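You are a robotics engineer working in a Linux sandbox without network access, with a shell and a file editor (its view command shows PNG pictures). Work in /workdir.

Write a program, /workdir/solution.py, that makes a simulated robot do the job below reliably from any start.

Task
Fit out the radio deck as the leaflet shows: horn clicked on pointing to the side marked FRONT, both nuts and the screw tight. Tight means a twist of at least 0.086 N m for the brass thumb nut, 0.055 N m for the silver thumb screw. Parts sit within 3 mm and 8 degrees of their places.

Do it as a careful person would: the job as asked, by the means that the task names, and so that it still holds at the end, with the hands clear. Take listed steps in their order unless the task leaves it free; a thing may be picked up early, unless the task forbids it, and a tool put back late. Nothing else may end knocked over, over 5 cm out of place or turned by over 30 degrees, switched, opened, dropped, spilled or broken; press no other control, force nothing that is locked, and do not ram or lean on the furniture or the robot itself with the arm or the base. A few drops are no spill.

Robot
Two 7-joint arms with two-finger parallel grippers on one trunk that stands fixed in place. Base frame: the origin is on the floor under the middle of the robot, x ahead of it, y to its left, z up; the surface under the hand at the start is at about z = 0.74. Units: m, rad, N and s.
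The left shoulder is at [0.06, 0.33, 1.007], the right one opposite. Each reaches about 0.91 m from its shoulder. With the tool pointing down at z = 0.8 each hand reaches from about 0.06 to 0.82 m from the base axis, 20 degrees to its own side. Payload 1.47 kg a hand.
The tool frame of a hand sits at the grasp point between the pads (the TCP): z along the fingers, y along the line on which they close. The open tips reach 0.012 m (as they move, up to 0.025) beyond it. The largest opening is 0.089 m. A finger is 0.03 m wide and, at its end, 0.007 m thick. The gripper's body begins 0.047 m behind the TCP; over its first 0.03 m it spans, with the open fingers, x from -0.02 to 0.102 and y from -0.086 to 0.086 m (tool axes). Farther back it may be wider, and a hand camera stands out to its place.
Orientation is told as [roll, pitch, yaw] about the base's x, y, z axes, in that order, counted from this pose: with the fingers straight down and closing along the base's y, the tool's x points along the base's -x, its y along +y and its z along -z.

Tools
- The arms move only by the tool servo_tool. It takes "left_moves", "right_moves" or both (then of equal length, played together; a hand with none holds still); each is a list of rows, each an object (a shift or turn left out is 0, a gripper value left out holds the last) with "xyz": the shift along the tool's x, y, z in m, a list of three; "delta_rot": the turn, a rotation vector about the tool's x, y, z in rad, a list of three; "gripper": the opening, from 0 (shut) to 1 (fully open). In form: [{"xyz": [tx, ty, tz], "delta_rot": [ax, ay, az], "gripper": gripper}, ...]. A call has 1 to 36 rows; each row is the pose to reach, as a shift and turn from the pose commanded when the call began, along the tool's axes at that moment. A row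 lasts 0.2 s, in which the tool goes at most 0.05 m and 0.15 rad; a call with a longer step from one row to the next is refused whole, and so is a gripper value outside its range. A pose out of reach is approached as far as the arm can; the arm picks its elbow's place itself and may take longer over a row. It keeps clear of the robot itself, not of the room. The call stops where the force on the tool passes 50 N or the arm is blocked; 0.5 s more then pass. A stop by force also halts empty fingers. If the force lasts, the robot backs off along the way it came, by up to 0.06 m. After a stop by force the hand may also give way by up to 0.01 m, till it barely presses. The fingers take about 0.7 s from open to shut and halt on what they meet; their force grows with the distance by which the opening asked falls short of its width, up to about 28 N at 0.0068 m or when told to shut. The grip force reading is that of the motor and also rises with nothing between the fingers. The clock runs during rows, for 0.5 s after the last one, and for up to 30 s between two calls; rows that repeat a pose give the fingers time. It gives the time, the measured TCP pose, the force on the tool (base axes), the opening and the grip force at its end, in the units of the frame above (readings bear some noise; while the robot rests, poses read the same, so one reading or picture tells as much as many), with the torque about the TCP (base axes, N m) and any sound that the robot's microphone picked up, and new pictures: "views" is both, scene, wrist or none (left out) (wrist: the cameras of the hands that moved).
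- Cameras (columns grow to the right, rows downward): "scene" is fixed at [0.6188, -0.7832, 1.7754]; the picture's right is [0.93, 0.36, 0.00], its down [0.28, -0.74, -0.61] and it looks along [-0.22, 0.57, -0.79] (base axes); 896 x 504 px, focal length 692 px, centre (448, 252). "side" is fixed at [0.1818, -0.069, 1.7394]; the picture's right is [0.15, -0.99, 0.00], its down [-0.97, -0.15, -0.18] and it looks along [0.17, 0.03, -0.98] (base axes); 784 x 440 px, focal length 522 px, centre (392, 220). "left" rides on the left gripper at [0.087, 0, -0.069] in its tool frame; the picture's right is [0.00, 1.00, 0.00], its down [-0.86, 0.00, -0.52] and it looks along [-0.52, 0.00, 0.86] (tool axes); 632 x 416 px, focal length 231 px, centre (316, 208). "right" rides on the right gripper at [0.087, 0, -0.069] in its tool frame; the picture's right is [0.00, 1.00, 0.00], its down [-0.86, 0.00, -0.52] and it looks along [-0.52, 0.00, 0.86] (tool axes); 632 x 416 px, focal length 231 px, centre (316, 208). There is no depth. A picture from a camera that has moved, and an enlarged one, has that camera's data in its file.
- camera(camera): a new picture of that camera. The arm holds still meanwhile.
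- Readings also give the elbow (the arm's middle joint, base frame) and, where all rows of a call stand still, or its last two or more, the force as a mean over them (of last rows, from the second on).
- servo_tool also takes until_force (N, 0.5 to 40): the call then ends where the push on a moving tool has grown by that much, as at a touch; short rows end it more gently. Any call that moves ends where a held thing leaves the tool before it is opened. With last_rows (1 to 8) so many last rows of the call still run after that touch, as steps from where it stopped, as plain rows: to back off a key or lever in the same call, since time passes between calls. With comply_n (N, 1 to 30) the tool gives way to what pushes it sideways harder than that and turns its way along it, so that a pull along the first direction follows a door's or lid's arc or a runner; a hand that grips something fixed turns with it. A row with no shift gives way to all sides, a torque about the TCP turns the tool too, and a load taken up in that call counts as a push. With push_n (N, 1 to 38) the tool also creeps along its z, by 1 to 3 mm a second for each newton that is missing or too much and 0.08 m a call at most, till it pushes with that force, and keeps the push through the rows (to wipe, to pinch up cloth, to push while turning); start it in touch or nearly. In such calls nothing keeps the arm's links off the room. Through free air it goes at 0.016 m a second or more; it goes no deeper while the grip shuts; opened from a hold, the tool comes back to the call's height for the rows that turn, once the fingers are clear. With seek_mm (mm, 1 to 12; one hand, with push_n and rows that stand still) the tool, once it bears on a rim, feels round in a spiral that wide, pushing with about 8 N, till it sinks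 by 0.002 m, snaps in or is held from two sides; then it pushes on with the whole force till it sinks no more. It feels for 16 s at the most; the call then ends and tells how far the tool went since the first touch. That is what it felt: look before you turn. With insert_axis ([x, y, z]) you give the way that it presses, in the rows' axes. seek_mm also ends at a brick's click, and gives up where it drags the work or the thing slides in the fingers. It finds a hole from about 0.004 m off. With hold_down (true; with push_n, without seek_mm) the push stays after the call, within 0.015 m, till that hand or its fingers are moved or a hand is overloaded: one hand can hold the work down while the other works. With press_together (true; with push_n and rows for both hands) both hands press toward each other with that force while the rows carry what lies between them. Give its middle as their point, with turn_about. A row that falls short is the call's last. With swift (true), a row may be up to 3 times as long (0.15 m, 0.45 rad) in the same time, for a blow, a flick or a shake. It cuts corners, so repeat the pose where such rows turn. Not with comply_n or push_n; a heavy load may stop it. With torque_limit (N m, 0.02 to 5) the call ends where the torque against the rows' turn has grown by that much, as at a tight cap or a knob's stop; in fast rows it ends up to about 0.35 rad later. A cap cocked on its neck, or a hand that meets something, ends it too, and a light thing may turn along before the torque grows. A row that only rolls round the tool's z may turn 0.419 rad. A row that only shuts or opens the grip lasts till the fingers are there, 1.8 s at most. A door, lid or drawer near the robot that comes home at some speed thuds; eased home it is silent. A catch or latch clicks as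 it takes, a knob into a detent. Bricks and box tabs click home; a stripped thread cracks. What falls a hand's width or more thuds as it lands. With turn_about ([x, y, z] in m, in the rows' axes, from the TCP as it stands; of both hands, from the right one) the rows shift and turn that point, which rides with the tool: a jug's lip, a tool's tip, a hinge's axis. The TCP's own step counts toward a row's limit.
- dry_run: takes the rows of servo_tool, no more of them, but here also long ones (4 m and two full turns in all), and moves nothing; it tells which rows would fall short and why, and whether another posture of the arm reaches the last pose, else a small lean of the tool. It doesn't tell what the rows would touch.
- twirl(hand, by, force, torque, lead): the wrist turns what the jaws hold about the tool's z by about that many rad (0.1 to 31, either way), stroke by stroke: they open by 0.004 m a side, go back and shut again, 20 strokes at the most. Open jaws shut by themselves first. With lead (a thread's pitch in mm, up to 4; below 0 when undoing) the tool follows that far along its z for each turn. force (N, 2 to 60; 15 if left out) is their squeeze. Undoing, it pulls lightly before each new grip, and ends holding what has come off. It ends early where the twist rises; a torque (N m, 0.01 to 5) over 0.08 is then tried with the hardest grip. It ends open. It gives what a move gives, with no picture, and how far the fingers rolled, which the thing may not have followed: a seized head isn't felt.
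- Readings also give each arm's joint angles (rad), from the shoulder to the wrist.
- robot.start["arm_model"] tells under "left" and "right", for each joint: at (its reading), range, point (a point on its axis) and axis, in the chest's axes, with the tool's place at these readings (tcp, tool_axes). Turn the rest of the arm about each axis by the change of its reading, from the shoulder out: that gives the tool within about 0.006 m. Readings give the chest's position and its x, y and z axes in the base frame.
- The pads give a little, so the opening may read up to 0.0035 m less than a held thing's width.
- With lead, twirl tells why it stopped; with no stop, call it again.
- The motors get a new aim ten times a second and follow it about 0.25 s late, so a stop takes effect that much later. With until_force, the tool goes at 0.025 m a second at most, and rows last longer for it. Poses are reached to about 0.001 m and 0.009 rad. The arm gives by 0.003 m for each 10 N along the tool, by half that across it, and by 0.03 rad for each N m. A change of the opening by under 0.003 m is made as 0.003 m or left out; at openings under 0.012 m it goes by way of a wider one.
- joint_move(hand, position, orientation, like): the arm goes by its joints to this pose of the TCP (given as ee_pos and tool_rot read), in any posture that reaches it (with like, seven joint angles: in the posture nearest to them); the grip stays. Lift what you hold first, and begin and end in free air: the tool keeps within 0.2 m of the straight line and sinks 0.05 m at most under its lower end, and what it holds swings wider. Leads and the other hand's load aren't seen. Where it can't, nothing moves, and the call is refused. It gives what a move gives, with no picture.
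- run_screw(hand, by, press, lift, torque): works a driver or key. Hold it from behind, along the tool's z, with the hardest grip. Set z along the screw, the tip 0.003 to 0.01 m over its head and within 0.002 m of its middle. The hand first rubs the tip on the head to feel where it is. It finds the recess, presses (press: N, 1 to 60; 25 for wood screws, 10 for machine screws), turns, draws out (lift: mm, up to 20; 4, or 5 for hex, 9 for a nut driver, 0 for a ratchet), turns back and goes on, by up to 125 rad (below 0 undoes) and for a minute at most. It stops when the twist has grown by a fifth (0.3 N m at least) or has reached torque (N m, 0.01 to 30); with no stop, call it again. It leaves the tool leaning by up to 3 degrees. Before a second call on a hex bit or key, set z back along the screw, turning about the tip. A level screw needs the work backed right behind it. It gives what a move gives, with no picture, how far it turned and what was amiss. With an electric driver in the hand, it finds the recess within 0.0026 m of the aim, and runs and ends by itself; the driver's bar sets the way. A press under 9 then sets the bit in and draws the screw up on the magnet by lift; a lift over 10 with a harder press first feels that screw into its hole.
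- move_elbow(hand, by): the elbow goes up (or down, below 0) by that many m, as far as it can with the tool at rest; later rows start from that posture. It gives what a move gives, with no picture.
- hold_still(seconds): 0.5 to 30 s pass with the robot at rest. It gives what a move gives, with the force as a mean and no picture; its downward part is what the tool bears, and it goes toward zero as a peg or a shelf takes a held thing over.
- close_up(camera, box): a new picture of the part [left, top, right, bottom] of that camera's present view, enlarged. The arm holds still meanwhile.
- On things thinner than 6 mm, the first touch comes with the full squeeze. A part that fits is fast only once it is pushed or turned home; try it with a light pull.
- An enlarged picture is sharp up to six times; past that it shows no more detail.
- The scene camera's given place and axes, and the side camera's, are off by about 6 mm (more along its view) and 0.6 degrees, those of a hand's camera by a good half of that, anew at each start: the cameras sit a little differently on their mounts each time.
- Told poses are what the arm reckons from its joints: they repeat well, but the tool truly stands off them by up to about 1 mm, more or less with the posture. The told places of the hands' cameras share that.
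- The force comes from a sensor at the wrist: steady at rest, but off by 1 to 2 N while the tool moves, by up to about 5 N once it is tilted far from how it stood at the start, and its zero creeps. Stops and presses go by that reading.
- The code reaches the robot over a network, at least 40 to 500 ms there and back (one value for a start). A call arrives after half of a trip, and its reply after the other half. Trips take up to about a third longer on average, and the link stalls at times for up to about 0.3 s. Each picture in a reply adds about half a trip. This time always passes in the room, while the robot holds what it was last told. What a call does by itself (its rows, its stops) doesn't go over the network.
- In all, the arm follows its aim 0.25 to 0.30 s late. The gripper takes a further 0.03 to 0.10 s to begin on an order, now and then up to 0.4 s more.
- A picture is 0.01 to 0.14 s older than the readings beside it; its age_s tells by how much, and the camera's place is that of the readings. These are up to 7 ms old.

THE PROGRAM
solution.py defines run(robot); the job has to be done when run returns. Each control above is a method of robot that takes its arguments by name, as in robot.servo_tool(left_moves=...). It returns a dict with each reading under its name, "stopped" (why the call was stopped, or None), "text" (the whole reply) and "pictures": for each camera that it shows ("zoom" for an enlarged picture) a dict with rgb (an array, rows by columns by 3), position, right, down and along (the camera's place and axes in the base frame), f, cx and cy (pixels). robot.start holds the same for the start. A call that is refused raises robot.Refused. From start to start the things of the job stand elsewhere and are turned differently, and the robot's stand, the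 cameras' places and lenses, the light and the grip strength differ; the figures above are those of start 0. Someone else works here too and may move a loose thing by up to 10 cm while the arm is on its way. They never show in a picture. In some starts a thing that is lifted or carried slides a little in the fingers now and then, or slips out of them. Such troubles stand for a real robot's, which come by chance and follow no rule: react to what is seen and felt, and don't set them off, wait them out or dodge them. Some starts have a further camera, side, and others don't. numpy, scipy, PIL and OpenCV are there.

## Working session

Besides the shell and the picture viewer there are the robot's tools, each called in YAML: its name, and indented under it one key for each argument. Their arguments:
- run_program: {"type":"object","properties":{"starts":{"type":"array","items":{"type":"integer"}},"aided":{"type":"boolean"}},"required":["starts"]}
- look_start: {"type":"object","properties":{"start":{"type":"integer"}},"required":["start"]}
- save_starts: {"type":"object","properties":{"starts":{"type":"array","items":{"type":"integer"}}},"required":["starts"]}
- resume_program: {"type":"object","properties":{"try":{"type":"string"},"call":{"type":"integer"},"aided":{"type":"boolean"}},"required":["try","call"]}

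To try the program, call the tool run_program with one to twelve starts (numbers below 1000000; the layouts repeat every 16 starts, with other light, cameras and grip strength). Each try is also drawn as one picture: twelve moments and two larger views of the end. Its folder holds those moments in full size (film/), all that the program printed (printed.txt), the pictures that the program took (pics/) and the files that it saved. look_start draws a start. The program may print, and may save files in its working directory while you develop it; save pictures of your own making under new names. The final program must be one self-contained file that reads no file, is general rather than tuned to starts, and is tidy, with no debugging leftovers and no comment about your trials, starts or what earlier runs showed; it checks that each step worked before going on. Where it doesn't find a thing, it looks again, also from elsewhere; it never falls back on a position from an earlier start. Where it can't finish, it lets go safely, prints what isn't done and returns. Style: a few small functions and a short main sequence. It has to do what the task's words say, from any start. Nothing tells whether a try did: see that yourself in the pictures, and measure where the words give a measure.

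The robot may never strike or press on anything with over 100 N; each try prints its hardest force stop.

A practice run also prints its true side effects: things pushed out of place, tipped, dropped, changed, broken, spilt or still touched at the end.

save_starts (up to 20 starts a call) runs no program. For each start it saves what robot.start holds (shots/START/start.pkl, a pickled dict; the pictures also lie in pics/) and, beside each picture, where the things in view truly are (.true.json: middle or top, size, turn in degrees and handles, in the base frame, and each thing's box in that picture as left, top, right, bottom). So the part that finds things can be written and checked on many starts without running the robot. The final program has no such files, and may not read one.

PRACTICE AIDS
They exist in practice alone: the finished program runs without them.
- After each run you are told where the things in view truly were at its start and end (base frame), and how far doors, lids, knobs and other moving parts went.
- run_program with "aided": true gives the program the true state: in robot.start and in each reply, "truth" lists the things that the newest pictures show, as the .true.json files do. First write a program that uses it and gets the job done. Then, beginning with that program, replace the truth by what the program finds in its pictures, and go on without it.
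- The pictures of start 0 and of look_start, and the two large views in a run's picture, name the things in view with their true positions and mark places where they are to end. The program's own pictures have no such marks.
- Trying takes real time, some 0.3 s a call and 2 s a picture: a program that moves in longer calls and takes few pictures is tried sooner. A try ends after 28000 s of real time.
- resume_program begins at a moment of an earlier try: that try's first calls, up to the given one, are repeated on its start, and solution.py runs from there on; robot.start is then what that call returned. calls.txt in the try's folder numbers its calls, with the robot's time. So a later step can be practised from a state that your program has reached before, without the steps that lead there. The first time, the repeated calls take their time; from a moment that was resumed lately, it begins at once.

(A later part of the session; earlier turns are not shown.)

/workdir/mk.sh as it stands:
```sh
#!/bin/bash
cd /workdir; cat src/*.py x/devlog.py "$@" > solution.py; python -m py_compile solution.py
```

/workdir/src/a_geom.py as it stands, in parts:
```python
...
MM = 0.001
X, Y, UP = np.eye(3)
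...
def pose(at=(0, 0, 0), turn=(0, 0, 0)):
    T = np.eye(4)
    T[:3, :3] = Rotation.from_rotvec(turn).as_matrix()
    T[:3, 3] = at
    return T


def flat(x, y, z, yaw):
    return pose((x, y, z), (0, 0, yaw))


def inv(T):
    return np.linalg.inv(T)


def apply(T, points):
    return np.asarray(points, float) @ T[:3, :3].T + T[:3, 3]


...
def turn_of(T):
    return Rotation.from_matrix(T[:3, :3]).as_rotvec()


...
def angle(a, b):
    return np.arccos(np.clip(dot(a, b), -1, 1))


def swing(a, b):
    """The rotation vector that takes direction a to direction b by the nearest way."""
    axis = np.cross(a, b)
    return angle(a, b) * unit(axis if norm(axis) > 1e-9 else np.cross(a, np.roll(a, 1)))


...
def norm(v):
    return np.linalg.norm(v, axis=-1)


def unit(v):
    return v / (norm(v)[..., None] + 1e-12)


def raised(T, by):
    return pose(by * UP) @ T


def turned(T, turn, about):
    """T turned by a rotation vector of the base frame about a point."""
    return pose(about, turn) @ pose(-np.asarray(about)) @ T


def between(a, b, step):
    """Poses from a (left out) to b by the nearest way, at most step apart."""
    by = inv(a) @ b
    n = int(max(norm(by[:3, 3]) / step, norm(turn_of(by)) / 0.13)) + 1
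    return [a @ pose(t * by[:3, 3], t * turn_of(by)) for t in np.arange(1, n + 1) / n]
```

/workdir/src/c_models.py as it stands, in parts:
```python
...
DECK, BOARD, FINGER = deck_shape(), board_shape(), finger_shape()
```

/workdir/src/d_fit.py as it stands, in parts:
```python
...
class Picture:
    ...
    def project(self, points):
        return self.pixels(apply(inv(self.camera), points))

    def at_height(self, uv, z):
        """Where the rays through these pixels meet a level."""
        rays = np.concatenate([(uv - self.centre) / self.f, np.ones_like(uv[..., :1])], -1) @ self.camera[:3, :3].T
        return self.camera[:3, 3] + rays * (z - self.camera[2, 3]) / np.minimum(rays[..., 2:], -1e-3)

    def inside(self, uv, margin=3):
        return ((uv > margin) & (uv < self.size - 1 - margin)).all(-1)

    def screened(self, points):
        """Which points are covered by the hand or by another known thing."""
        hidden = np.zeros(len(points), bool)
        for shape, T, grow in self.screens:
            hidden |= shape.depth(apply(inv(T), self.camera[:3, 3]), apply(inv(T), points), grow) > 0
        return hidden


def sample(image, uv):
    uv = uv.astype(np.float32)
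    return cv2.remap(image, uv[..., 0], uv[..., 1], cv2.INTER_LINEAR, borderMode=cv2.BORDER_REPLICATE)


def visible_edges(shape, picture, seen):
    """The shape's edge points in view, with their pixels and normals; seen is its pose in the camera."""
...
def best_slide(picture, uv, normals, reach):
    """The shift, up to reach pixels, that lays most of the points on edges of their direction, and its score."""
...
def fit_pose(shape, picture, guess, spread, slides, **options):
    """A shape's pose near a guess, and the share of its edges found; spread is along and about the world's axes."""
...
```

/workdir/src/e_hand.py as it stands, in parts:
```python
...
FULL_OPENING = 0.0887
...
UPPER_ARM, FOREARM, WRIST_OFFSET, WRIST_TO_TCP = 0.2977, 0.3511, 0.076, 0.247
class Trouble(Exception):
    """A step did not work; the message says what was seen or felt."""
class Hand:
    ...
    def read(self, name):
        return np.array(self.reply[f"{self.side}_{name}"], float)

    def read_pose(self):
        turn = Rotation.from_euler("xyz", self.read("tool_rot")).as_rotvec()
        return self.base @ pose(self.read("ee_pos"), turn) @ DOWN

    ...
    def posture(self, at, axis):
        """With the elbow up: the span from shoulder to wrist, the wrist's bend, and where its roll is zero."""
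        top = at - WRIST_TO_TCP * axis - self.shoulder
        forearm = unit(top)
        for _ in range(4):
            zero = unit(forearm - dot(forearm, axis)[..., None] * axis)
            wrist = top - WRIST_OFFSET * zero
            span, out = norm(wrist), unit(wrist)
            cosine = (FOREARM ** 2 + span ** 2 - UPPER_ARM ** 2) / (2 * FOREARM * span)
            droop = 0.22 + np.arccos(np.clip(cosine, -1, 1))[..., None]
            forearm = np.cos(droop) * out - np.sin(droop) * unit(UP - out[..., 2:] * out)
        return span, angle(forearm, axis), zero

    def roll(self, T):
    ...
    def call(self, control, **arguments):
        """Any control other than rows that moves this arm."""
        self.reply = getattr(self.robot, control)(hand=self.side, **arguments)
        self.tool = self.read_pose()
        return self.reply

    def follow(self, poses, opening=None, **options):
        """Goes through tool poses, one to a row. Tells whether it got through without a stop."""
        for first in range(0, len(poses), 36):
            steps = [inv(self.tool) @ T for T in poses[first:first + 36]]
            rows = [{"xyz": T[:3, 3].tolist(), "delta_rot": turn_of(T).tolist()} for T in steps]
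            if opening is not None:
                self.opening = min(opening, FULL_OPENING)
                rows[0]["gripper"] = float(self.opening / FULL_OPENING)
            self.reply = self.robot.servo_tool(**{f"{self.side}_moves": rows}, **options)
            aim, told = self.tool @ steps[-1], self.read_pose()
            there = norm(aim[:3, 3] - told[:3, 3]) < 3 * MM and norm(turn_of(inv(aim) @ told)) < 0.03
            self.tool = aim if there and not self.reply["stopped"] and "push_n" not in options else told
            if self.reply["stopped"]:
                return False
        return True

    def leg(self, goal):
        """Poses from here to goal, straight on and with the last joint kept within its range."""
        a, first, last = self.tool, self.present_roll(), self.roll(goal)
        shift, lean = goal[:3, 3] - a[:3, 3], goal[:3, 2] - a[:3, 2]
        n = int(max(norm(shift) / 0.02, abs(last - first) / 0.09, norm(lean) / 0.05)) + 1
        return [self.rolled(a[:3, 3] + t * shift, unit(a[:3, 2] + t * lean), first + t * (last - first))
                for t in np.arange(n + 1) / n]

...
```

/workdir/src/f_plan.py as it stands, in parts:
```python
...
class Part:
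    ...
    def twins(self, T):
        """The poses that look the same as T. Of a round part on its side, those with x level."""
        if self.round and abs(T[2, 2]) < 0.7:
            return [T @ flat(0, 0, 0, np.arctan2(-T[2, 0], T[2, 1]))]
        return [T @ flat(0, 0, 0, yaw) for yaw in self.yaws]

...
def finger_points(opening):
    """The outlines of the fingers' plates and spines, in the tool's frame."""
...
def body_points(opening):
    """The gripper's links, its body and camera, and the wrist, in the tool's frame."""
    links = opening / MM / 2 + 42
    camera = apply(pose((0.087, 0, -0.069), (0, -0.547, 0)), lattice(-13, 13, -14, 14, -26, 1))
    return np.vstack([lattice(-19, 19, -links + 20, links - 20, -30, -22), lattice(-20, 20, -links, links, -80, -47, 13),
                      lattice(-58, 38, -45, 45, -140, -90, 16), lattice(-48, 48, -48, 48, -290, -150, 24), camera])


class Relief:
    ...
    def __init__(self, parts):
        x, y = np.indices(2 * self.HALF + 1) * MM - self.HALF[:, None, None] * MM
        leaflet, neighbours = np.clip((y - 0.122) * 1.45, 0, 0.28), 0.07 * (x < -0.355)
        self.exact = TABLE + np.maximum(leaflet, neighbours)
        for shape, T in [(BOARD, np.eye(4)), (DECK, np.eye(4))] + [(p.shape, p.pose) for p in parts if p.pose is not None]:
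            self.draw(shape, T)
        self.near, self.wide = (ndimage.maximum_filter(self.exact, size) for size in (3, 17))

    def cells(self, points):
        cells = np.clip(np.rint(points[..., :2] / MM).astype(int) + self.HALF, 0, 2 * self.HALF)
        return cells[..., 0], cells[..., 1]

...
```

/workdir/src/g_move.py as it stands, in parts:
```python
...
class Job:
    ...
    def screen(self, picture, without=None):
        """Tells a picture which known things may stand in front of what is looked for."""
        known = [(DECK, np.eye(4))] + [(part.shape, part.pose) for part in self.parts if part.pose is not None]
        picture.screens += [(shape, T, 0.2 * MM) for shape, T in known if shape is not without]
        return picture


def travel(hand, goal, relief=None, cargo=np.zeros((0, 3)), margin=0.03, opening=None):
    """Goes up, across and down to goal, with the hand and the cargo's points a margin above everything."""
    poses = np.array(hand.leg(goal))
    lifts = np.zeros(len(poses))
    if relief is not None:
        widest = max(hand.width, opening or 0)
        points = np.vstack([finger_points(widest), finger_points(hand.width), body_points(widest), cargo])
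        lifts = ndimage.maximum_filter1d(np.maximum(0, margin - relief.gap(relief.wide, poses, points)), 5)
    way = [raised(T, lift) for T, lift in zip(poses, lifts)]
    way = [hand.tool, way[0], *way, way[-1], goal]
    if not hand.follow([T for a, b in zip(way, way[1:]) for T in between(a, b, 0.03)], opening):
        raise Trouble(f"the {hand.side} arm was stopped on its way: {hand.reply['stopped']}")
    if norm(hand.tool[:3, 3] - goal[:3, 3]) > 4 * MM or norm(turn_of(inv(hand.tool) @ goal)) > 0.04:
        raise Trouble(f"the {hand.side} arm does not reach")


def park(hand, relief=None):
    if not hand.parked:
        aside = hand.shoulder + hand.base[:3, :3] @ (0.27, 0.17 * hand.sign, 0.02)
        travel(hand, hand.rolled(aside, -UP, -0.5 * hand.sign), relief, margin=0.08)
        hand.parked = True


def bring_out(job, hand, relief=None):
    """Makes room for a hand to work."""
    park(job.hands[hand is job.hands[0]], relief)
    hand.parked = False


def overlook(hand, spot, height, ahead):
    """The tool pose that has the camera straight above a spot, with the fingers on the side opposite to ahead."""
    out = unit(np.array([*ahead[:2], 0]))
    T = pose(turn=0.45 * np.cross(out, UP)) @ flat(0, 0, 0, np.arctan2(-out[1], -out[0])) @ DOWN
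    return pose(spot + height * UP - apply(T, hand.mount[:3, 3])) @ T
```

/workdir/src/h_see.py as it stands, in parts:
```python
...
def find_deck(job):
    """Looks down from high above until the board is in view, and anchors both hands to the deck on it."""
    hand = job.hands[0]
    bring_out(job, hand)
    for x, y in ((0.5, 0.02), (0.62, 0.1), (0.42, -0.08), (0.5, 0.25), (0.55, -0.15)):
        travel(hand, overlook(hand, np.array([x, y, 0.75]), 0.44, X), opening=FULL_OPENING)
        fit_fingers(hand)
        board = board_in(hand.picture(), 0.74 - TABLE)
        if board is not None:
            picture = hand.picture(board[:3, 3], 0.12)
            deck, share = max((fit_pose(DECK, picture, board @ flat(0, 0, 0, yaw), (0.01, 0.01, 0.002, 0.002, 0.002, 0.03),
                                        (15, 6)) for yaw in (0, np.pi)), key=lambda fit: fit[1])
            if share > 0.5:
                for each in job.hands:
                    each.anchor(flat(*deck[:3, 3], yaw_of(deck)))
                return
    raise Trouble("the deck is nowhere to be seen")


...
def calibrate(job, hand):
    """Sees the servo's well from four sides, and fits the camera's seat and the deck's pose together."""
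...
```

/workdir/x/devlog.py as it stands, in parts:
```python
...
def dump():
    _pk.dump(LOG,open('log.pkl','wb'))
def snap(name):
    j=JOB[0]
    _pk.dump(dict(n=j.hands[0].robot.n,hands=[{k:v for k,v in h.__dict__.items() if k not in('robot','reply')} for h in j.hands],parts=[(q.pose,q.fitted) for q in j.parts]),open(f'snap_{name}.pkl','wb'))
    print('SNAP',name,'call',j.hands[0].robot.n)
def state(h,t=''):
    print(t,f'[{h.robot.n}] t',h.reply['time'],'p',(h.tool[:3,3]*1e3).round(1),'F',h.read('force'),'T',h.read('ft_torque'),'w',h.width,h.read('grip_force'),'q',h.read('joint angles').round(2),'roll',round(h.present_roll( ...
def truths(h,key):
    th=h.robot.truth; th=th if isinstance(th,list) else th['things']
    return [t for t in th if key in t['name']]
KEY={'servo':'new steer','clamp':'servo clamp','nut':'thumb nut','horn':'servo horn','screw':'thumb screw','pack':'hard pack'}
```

View /workdir/v/a.png

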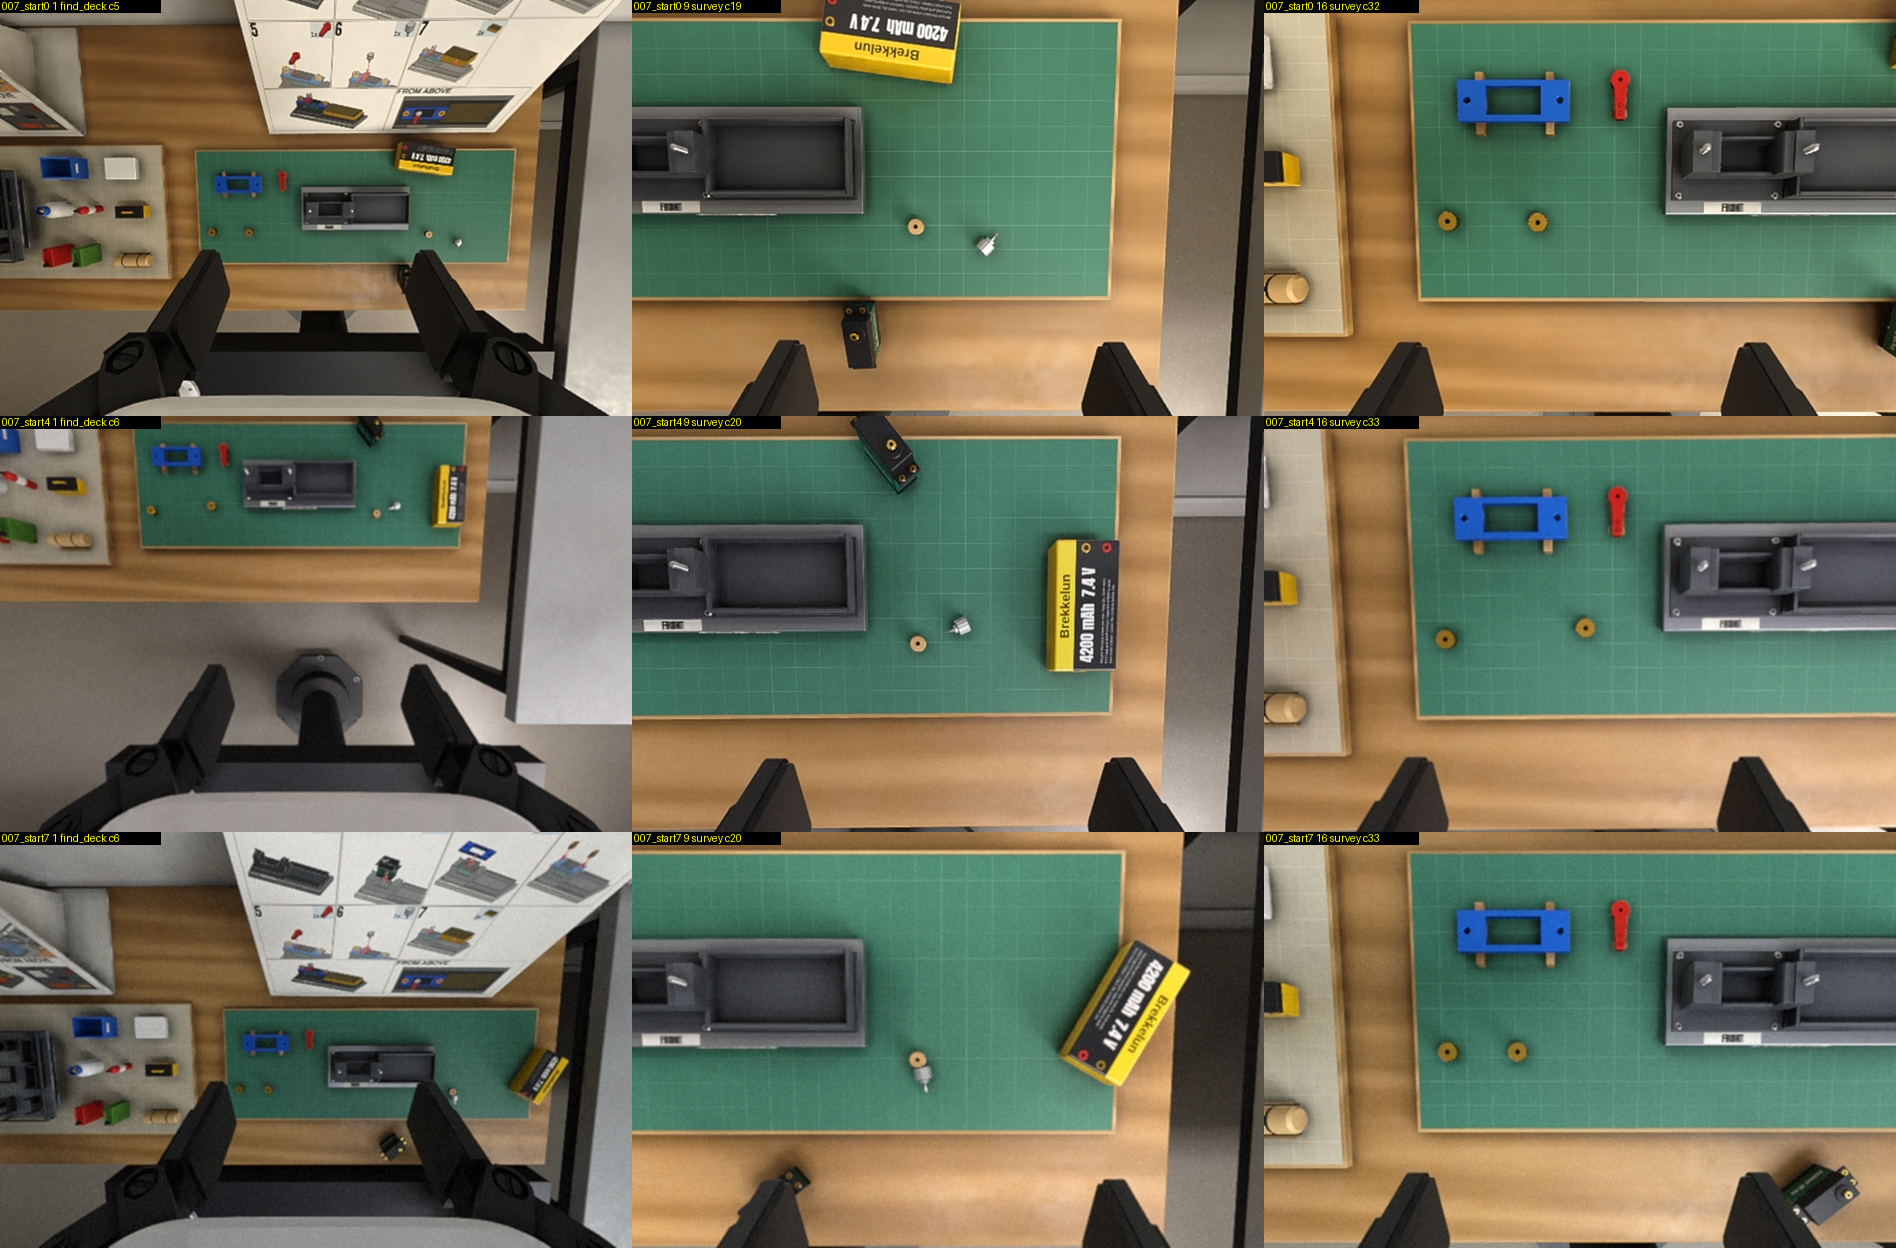

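```bash
cd /workdir && python - <<'E'
s=open('src/g_move.py').read()
a=s.index('def travel'); b=s.index('def park')
s=s[:a]+'''def glide(hand, way, opening=None):
    """Through free air, by way of some poses."""
    way = [hand.tool, *way]
    if not hand.follow([T for a, b in zip(way, way[1:]) for T in between(a, b, 0.03)], opening):
        raise Trouble(f"the {hand.side} arm was stopped: {hand.reply['stopped']}")


def travel(hand, goal, relief=None, cargo=np.zeros((0, 3)), margin=0.03, opening=None):
    """Goes up, across and down to goal, with the hand and the cargo's points a margin above everything."""
    poses = np.array(hand.leg(goal))
    lifts = np.zeros(len(poses))
    if relief is not None:
        points = np.vstack([finger_points(opening or hand.width), finger_points(hand.width), cargo,
                            body_points(max(hand.width, opening or 0))])
        lifts = ndimage.maximum_filter1d(np.maximum(0, margin - relief.gap(relief.wide, poses, points)), 5)
    way = [raised(T, lift) for T, lift in zip(poses, lifts)]
    glide(hand, way[:1] * 2)
    for first in range(0, len(way), 24):
        glide(hand, way[first:first + 24], opening)
        hand.raise_elbow()
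    if not hand.is_at(way[-1]):
        glide(hand, way[-1:])
    if not hand.is_at(way[-1]):
        raise Trouble(f"the {hand.side} arm does not reach")
    glide(hand, [goal])


'''+s[b:]
s=s.replace("T = pose(turn=0.45 * np.cross(out, UP))","T = pose(turn=lean * np.cross(out, UP))").replace("def overlook(hand, spot, height, ahead):","def overlook(hand, spot, height, ahead, lean=0.3):")
open('src/g_move.py','w').write(s)
s=open('src/e_hand.py').read()
s=s.replace('''        return span, angle(forearm, axis), zero
''','''        return span, angle(forearm, axis), zero
''')
s=s.replace('''    def follow(self''','''    def is_at(self, T):
        told = self.read_pose()
        return norm(T[:3, 3] - told[:3, 3]) < 3.5 * MM and norm(turn_of(inv(T) @ told)) < 0.03

    def raise_elbow(self):
        """The elbow wanders sideways on long moves; it goes back up once it leans over."""
        out = unit(self.tool[:3, 3] - WRIST_TO_TCP * self.tool[:3, 2] - self.shoulder)
        elbow = apply(self.base, self.read("elbow")) - self.shoulder
        if abs(elbow @ unit(np.cross(out, UP))) > 0.07:
            self.call("move_elbow", by=0.3)

    def follow(self''')
s=s.replace('''            aim, told = self.tool @ steps[-1], self.read_pose()
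            there = norm(aim[:3, 3] - told[:3, 3]) < 3 * MM and norm(turn_of(inv(aim) @ told)) < 0.03
            self.tool = aim if there and not self.reply["stopped"] and "push_n" not in options else told
''','''            aim = self.tool @ steps[-1]
            there = self.is_at(aim) and not self.reply["stopped"] and "push_n" not in options
            self.tool = aim if there else self.read_pose()
''')
open('src/e_hand.py','w').write(s)
s=open('src/h_see.py').read()
s=s.replace("0.44, X), opening","0.44, X, 0.45), opening")
open('src/h_see.py','w').write(s)
s=open('src/f_plan.py').read()
s=s.replace('''        self.near, self.wide = (ndimage.maximum_filter(self.exact, size) for size in (3, 17))
''','''        self.near, self.wide = (ndimage.maximum_filter(self.exact, size) for size in (3, 17))
        self.low = ndimage.minimum_filter(self.exact, 3)
''')
open('src/f_plan.py','w').write(s)
E
cat > src/i_find.py <<'E'


# ---------------------------------------------------------------- finding the parts

LOOKOUTS = [(0, (-0.165, -0.04), 0.36, Y), (1, (0.165, -0.04), 0.36, Y), (0, (-0.04, -0.07), 0.3, Y + X),
            (1, (0.04, -0.07), 0.3, Y - X), (0, (-0.24, -0.1), 0.27, Y - X), (1, (0.25, -0.1), 0.27, Y + X)]
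GOOD_SHARE = 0.55


def paint(part, rgb):
    """How much each pixel has of the colour that sets this part apart."""
    r, g, b = np.moveaxis(rgb + 8.0, -1, 0)
    most, least = np.max([r, g, b], 0), np.min([r, g, b], 0)
    return {"servo": np.clip(1 - most / np.median(most), 0.3, 0.8),
            "clamp": np.clip((b - g) / (b + g), 0, 0.3) * 2,
            "nut": (np.minimum(r, g) - b) / (g + b) * (r < 1.6 * g),
            "horn": np.clip((r - g) / (r + g), 0.2, 0.6),
            "screw": np.clip(2 * least / most - 1, 0, 0.7) * np.minimum(1, most / np.median(most)),
            "pack": np.clip((np.minimum(r, g) - b) / (g + b), 0.4, 0.6) * 3 * (g > 0.7 * np.median(most))}[part.name.split()[-1]]


def sightings(job, part, picture, count=4):
    """The places where a picture shows a patch of the part's colour and size, the likeliest first."""
    step, z = 1.5 * MM, part.middle[2]
    points = np.moveaxis(np.mgrid[-0.345:0.42:step, -0.26:0.135:step], 0, -1)
    points = np.dstack([points, np.full(points.shape[:2], z)])
    uv = picture.project(points)
    colour = sample(paint(part, picture.smooth).astype(np.float32), uv)
    size = min(part.radius, 0.022) / step
    score = cv2.GaussianBlur(colour, (0, 0), 0.4 * size) - cv2.GaussianBlur(colour, (0, 0), 1.2 * size)
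    peaks = (score == ndimage.maximum_filter(score, int(2 * size))) & (score > 0.03) & picture.inside(uv)
    places, score = points[peaks], score[peaks]
    score = score * np.where(job.screen(picture, part).screened(places), 0.2, 1)
    return places[np.argsort(-score)[:count]]


def settled(part, T, picture, relief):
    """A fitted pose put right by the knowledge that the part lies on something."""
    T = part.twins(T)[0]
    up = max((sign * rest[2, :3] for rest in part.rests for sign in (1, -1)), key=lambda up: up @ T[2, :3])
    if angle(up, T[2, :3]) < 0.06:
        T = turned(T, swing(T[:3, :3] @ up, UP), apply(T, part.middle))
    gap, ray = relief.gap(relief.low, T, part.shape.points), apply(T, part.middle) - picture.camera[:3, 3]
    return pose(-gap * ray / ray[2]) @ T if abs(gap) < 4 * MM else T


def guesses(part, picture, relief, place, reach):
    """The part laid down near a place in every way, each slid onto the picture's edges; the best few."""
    around = relief.exact[relief.cells(place + 0.009 * np.array([0 * X, X, -X, Y, -Y]))]
    tried = []
    for level in {round(around[0], 3), round(around.min(), 3)}:
        for rest in part.rests:
            height = level + apply(rest, part.middle)[2]
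            middle = picture.at_height(picture.project(place), height)
            scale = picture.f / norm(middle - picture.camera[:3, 3])
            for yaw in np.radians([0] if part.round and abs(rest[2, 2]) > 0.7 else np.arange(0, 360, 8)):
                T = flat(*middle[:2], level, yaw) @ rest
                _, uv, normals = visible_edges(part.shape, picture, inv(picture.camera) @ T)
                if len(uv) > 40:
                    shift, score = best_slide(picture, uv, normals, reach * scale)
                    tried.append((score, pose(picture.at_height(picture.project(middle) + shift, height) - middle) @ T))
    best = []
    for _, T in sorted(tried, key=lambda guess: -guess[0]):
        if len(best) < 6 and all(norm(turn_of(inv(T) @ other)) > 0.3 or abs(T - other)[2, 3] > 5 * MM for other in best):
            best.append(T)
    return best


def recognise(job, part, hand, place):
    """Takes a close-up of a place and sets the part's pose from it, or to None where the part is not there."""
    relief, expected = job.relief(without=part), [] if part.pose is None else [part.pose]
    reach = 0.004 + 0.4 * part.radius
    picture = job.screen(hand.picture(place, part.radius + reach), part)
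    part.pose, best = None, GOOD_SHARE
    for k, guess in enumerate(expected + guesses(part, picture, relief, place, reach)):
        T, share = fit_pose(part.shape, picture, guess, (0.005, 0.005, 0.004, 0.1, 0.1, 0.15), (3,))
        share += 0.03 * (k < len(expected))
        if share > best:
            part.pose, best = settled(part, T, picture, relief), share


def search(job, parts):
    """Looks for the parts from one lookout after another until all are found."""
    for side, spot, height, ahead in LOOKOUTS:
        if any(part.pose is None for part in parts):
            hand, spot, relief = job.hands[side], np.array([*spot, 0]), job.relief()
            bring_out(job, hand, relief)
            travel(hand, overlook(hand, spot, height, ahead), relief, margin=0.05, opening=FULL_OPENING)
            picture = hand.picture(spot, 0.52 * height)
            for part in sorted(parts, key=lambda part: -part.radius):
                for place in sightings(job, part, picture) if part.pose is None else []:
                    recognise(job, part, hand, place)
                    if part.pose is not None:
                        break
E
python - <<'E'
s=open('/workdir/src/g_move.py').read()
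s=s.replace('''        known = [(DECK, np.eye(4))] + [(part.shape, part.pose) for part in self.parts if part.pose is not None]
        picture.screens += [(shape, T, 0.2 * MM) for shape, T in known if shape is not without]
        return picture''','''        known = [(DECK, np.eye(4))] * (without is not DECK)
        known += [(part.shape, part.pose) for part in self.parts if part.pose is not None and part is not without]
        picture.screens = picture.screens[:2] + [(shape, T, -0.2 * MM) for shape, T in known]
        return picture''')
open('/workdir/src/g_move.py','w').write(s)
E
cat > x/e4.py <<'E'
def run(robot):
    job=Job(robot)
    try:
        find_deck(job)
        for h in job.hands[::-1]:
            calibrate(job,h); state(h,'cal')
        snap('cal')
        for side,spot,height,ahead in LOOKOUTS[:2]:
            h=job.hands[side]; spot=np.array([*spot,0]); rel=job.relief(); bring_out(job,h,rel)
            travel(h,overlook(h,spot,height,ahead),rel,margin=.05,opening=FULL_OPENING); state(h,'survey')
            p=h.picture(spot,.52*height,tag='survey'); th=[t for k in KEY.values() for t in truths(h,k)]
            for t in th:
                c=apply(h.base,t['centre']); q=[q for q in job.parts if KEY[q.name.split()[-1]] in t['name']][0]
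                if c[0]*h.sign<0.03: h.picture(c,1.4*q.radius+.004,tag='z_'+q.name.split()[-1])
    finally: dump()
E
./mk.sh x/e4.py
```

```text
(no output)
```

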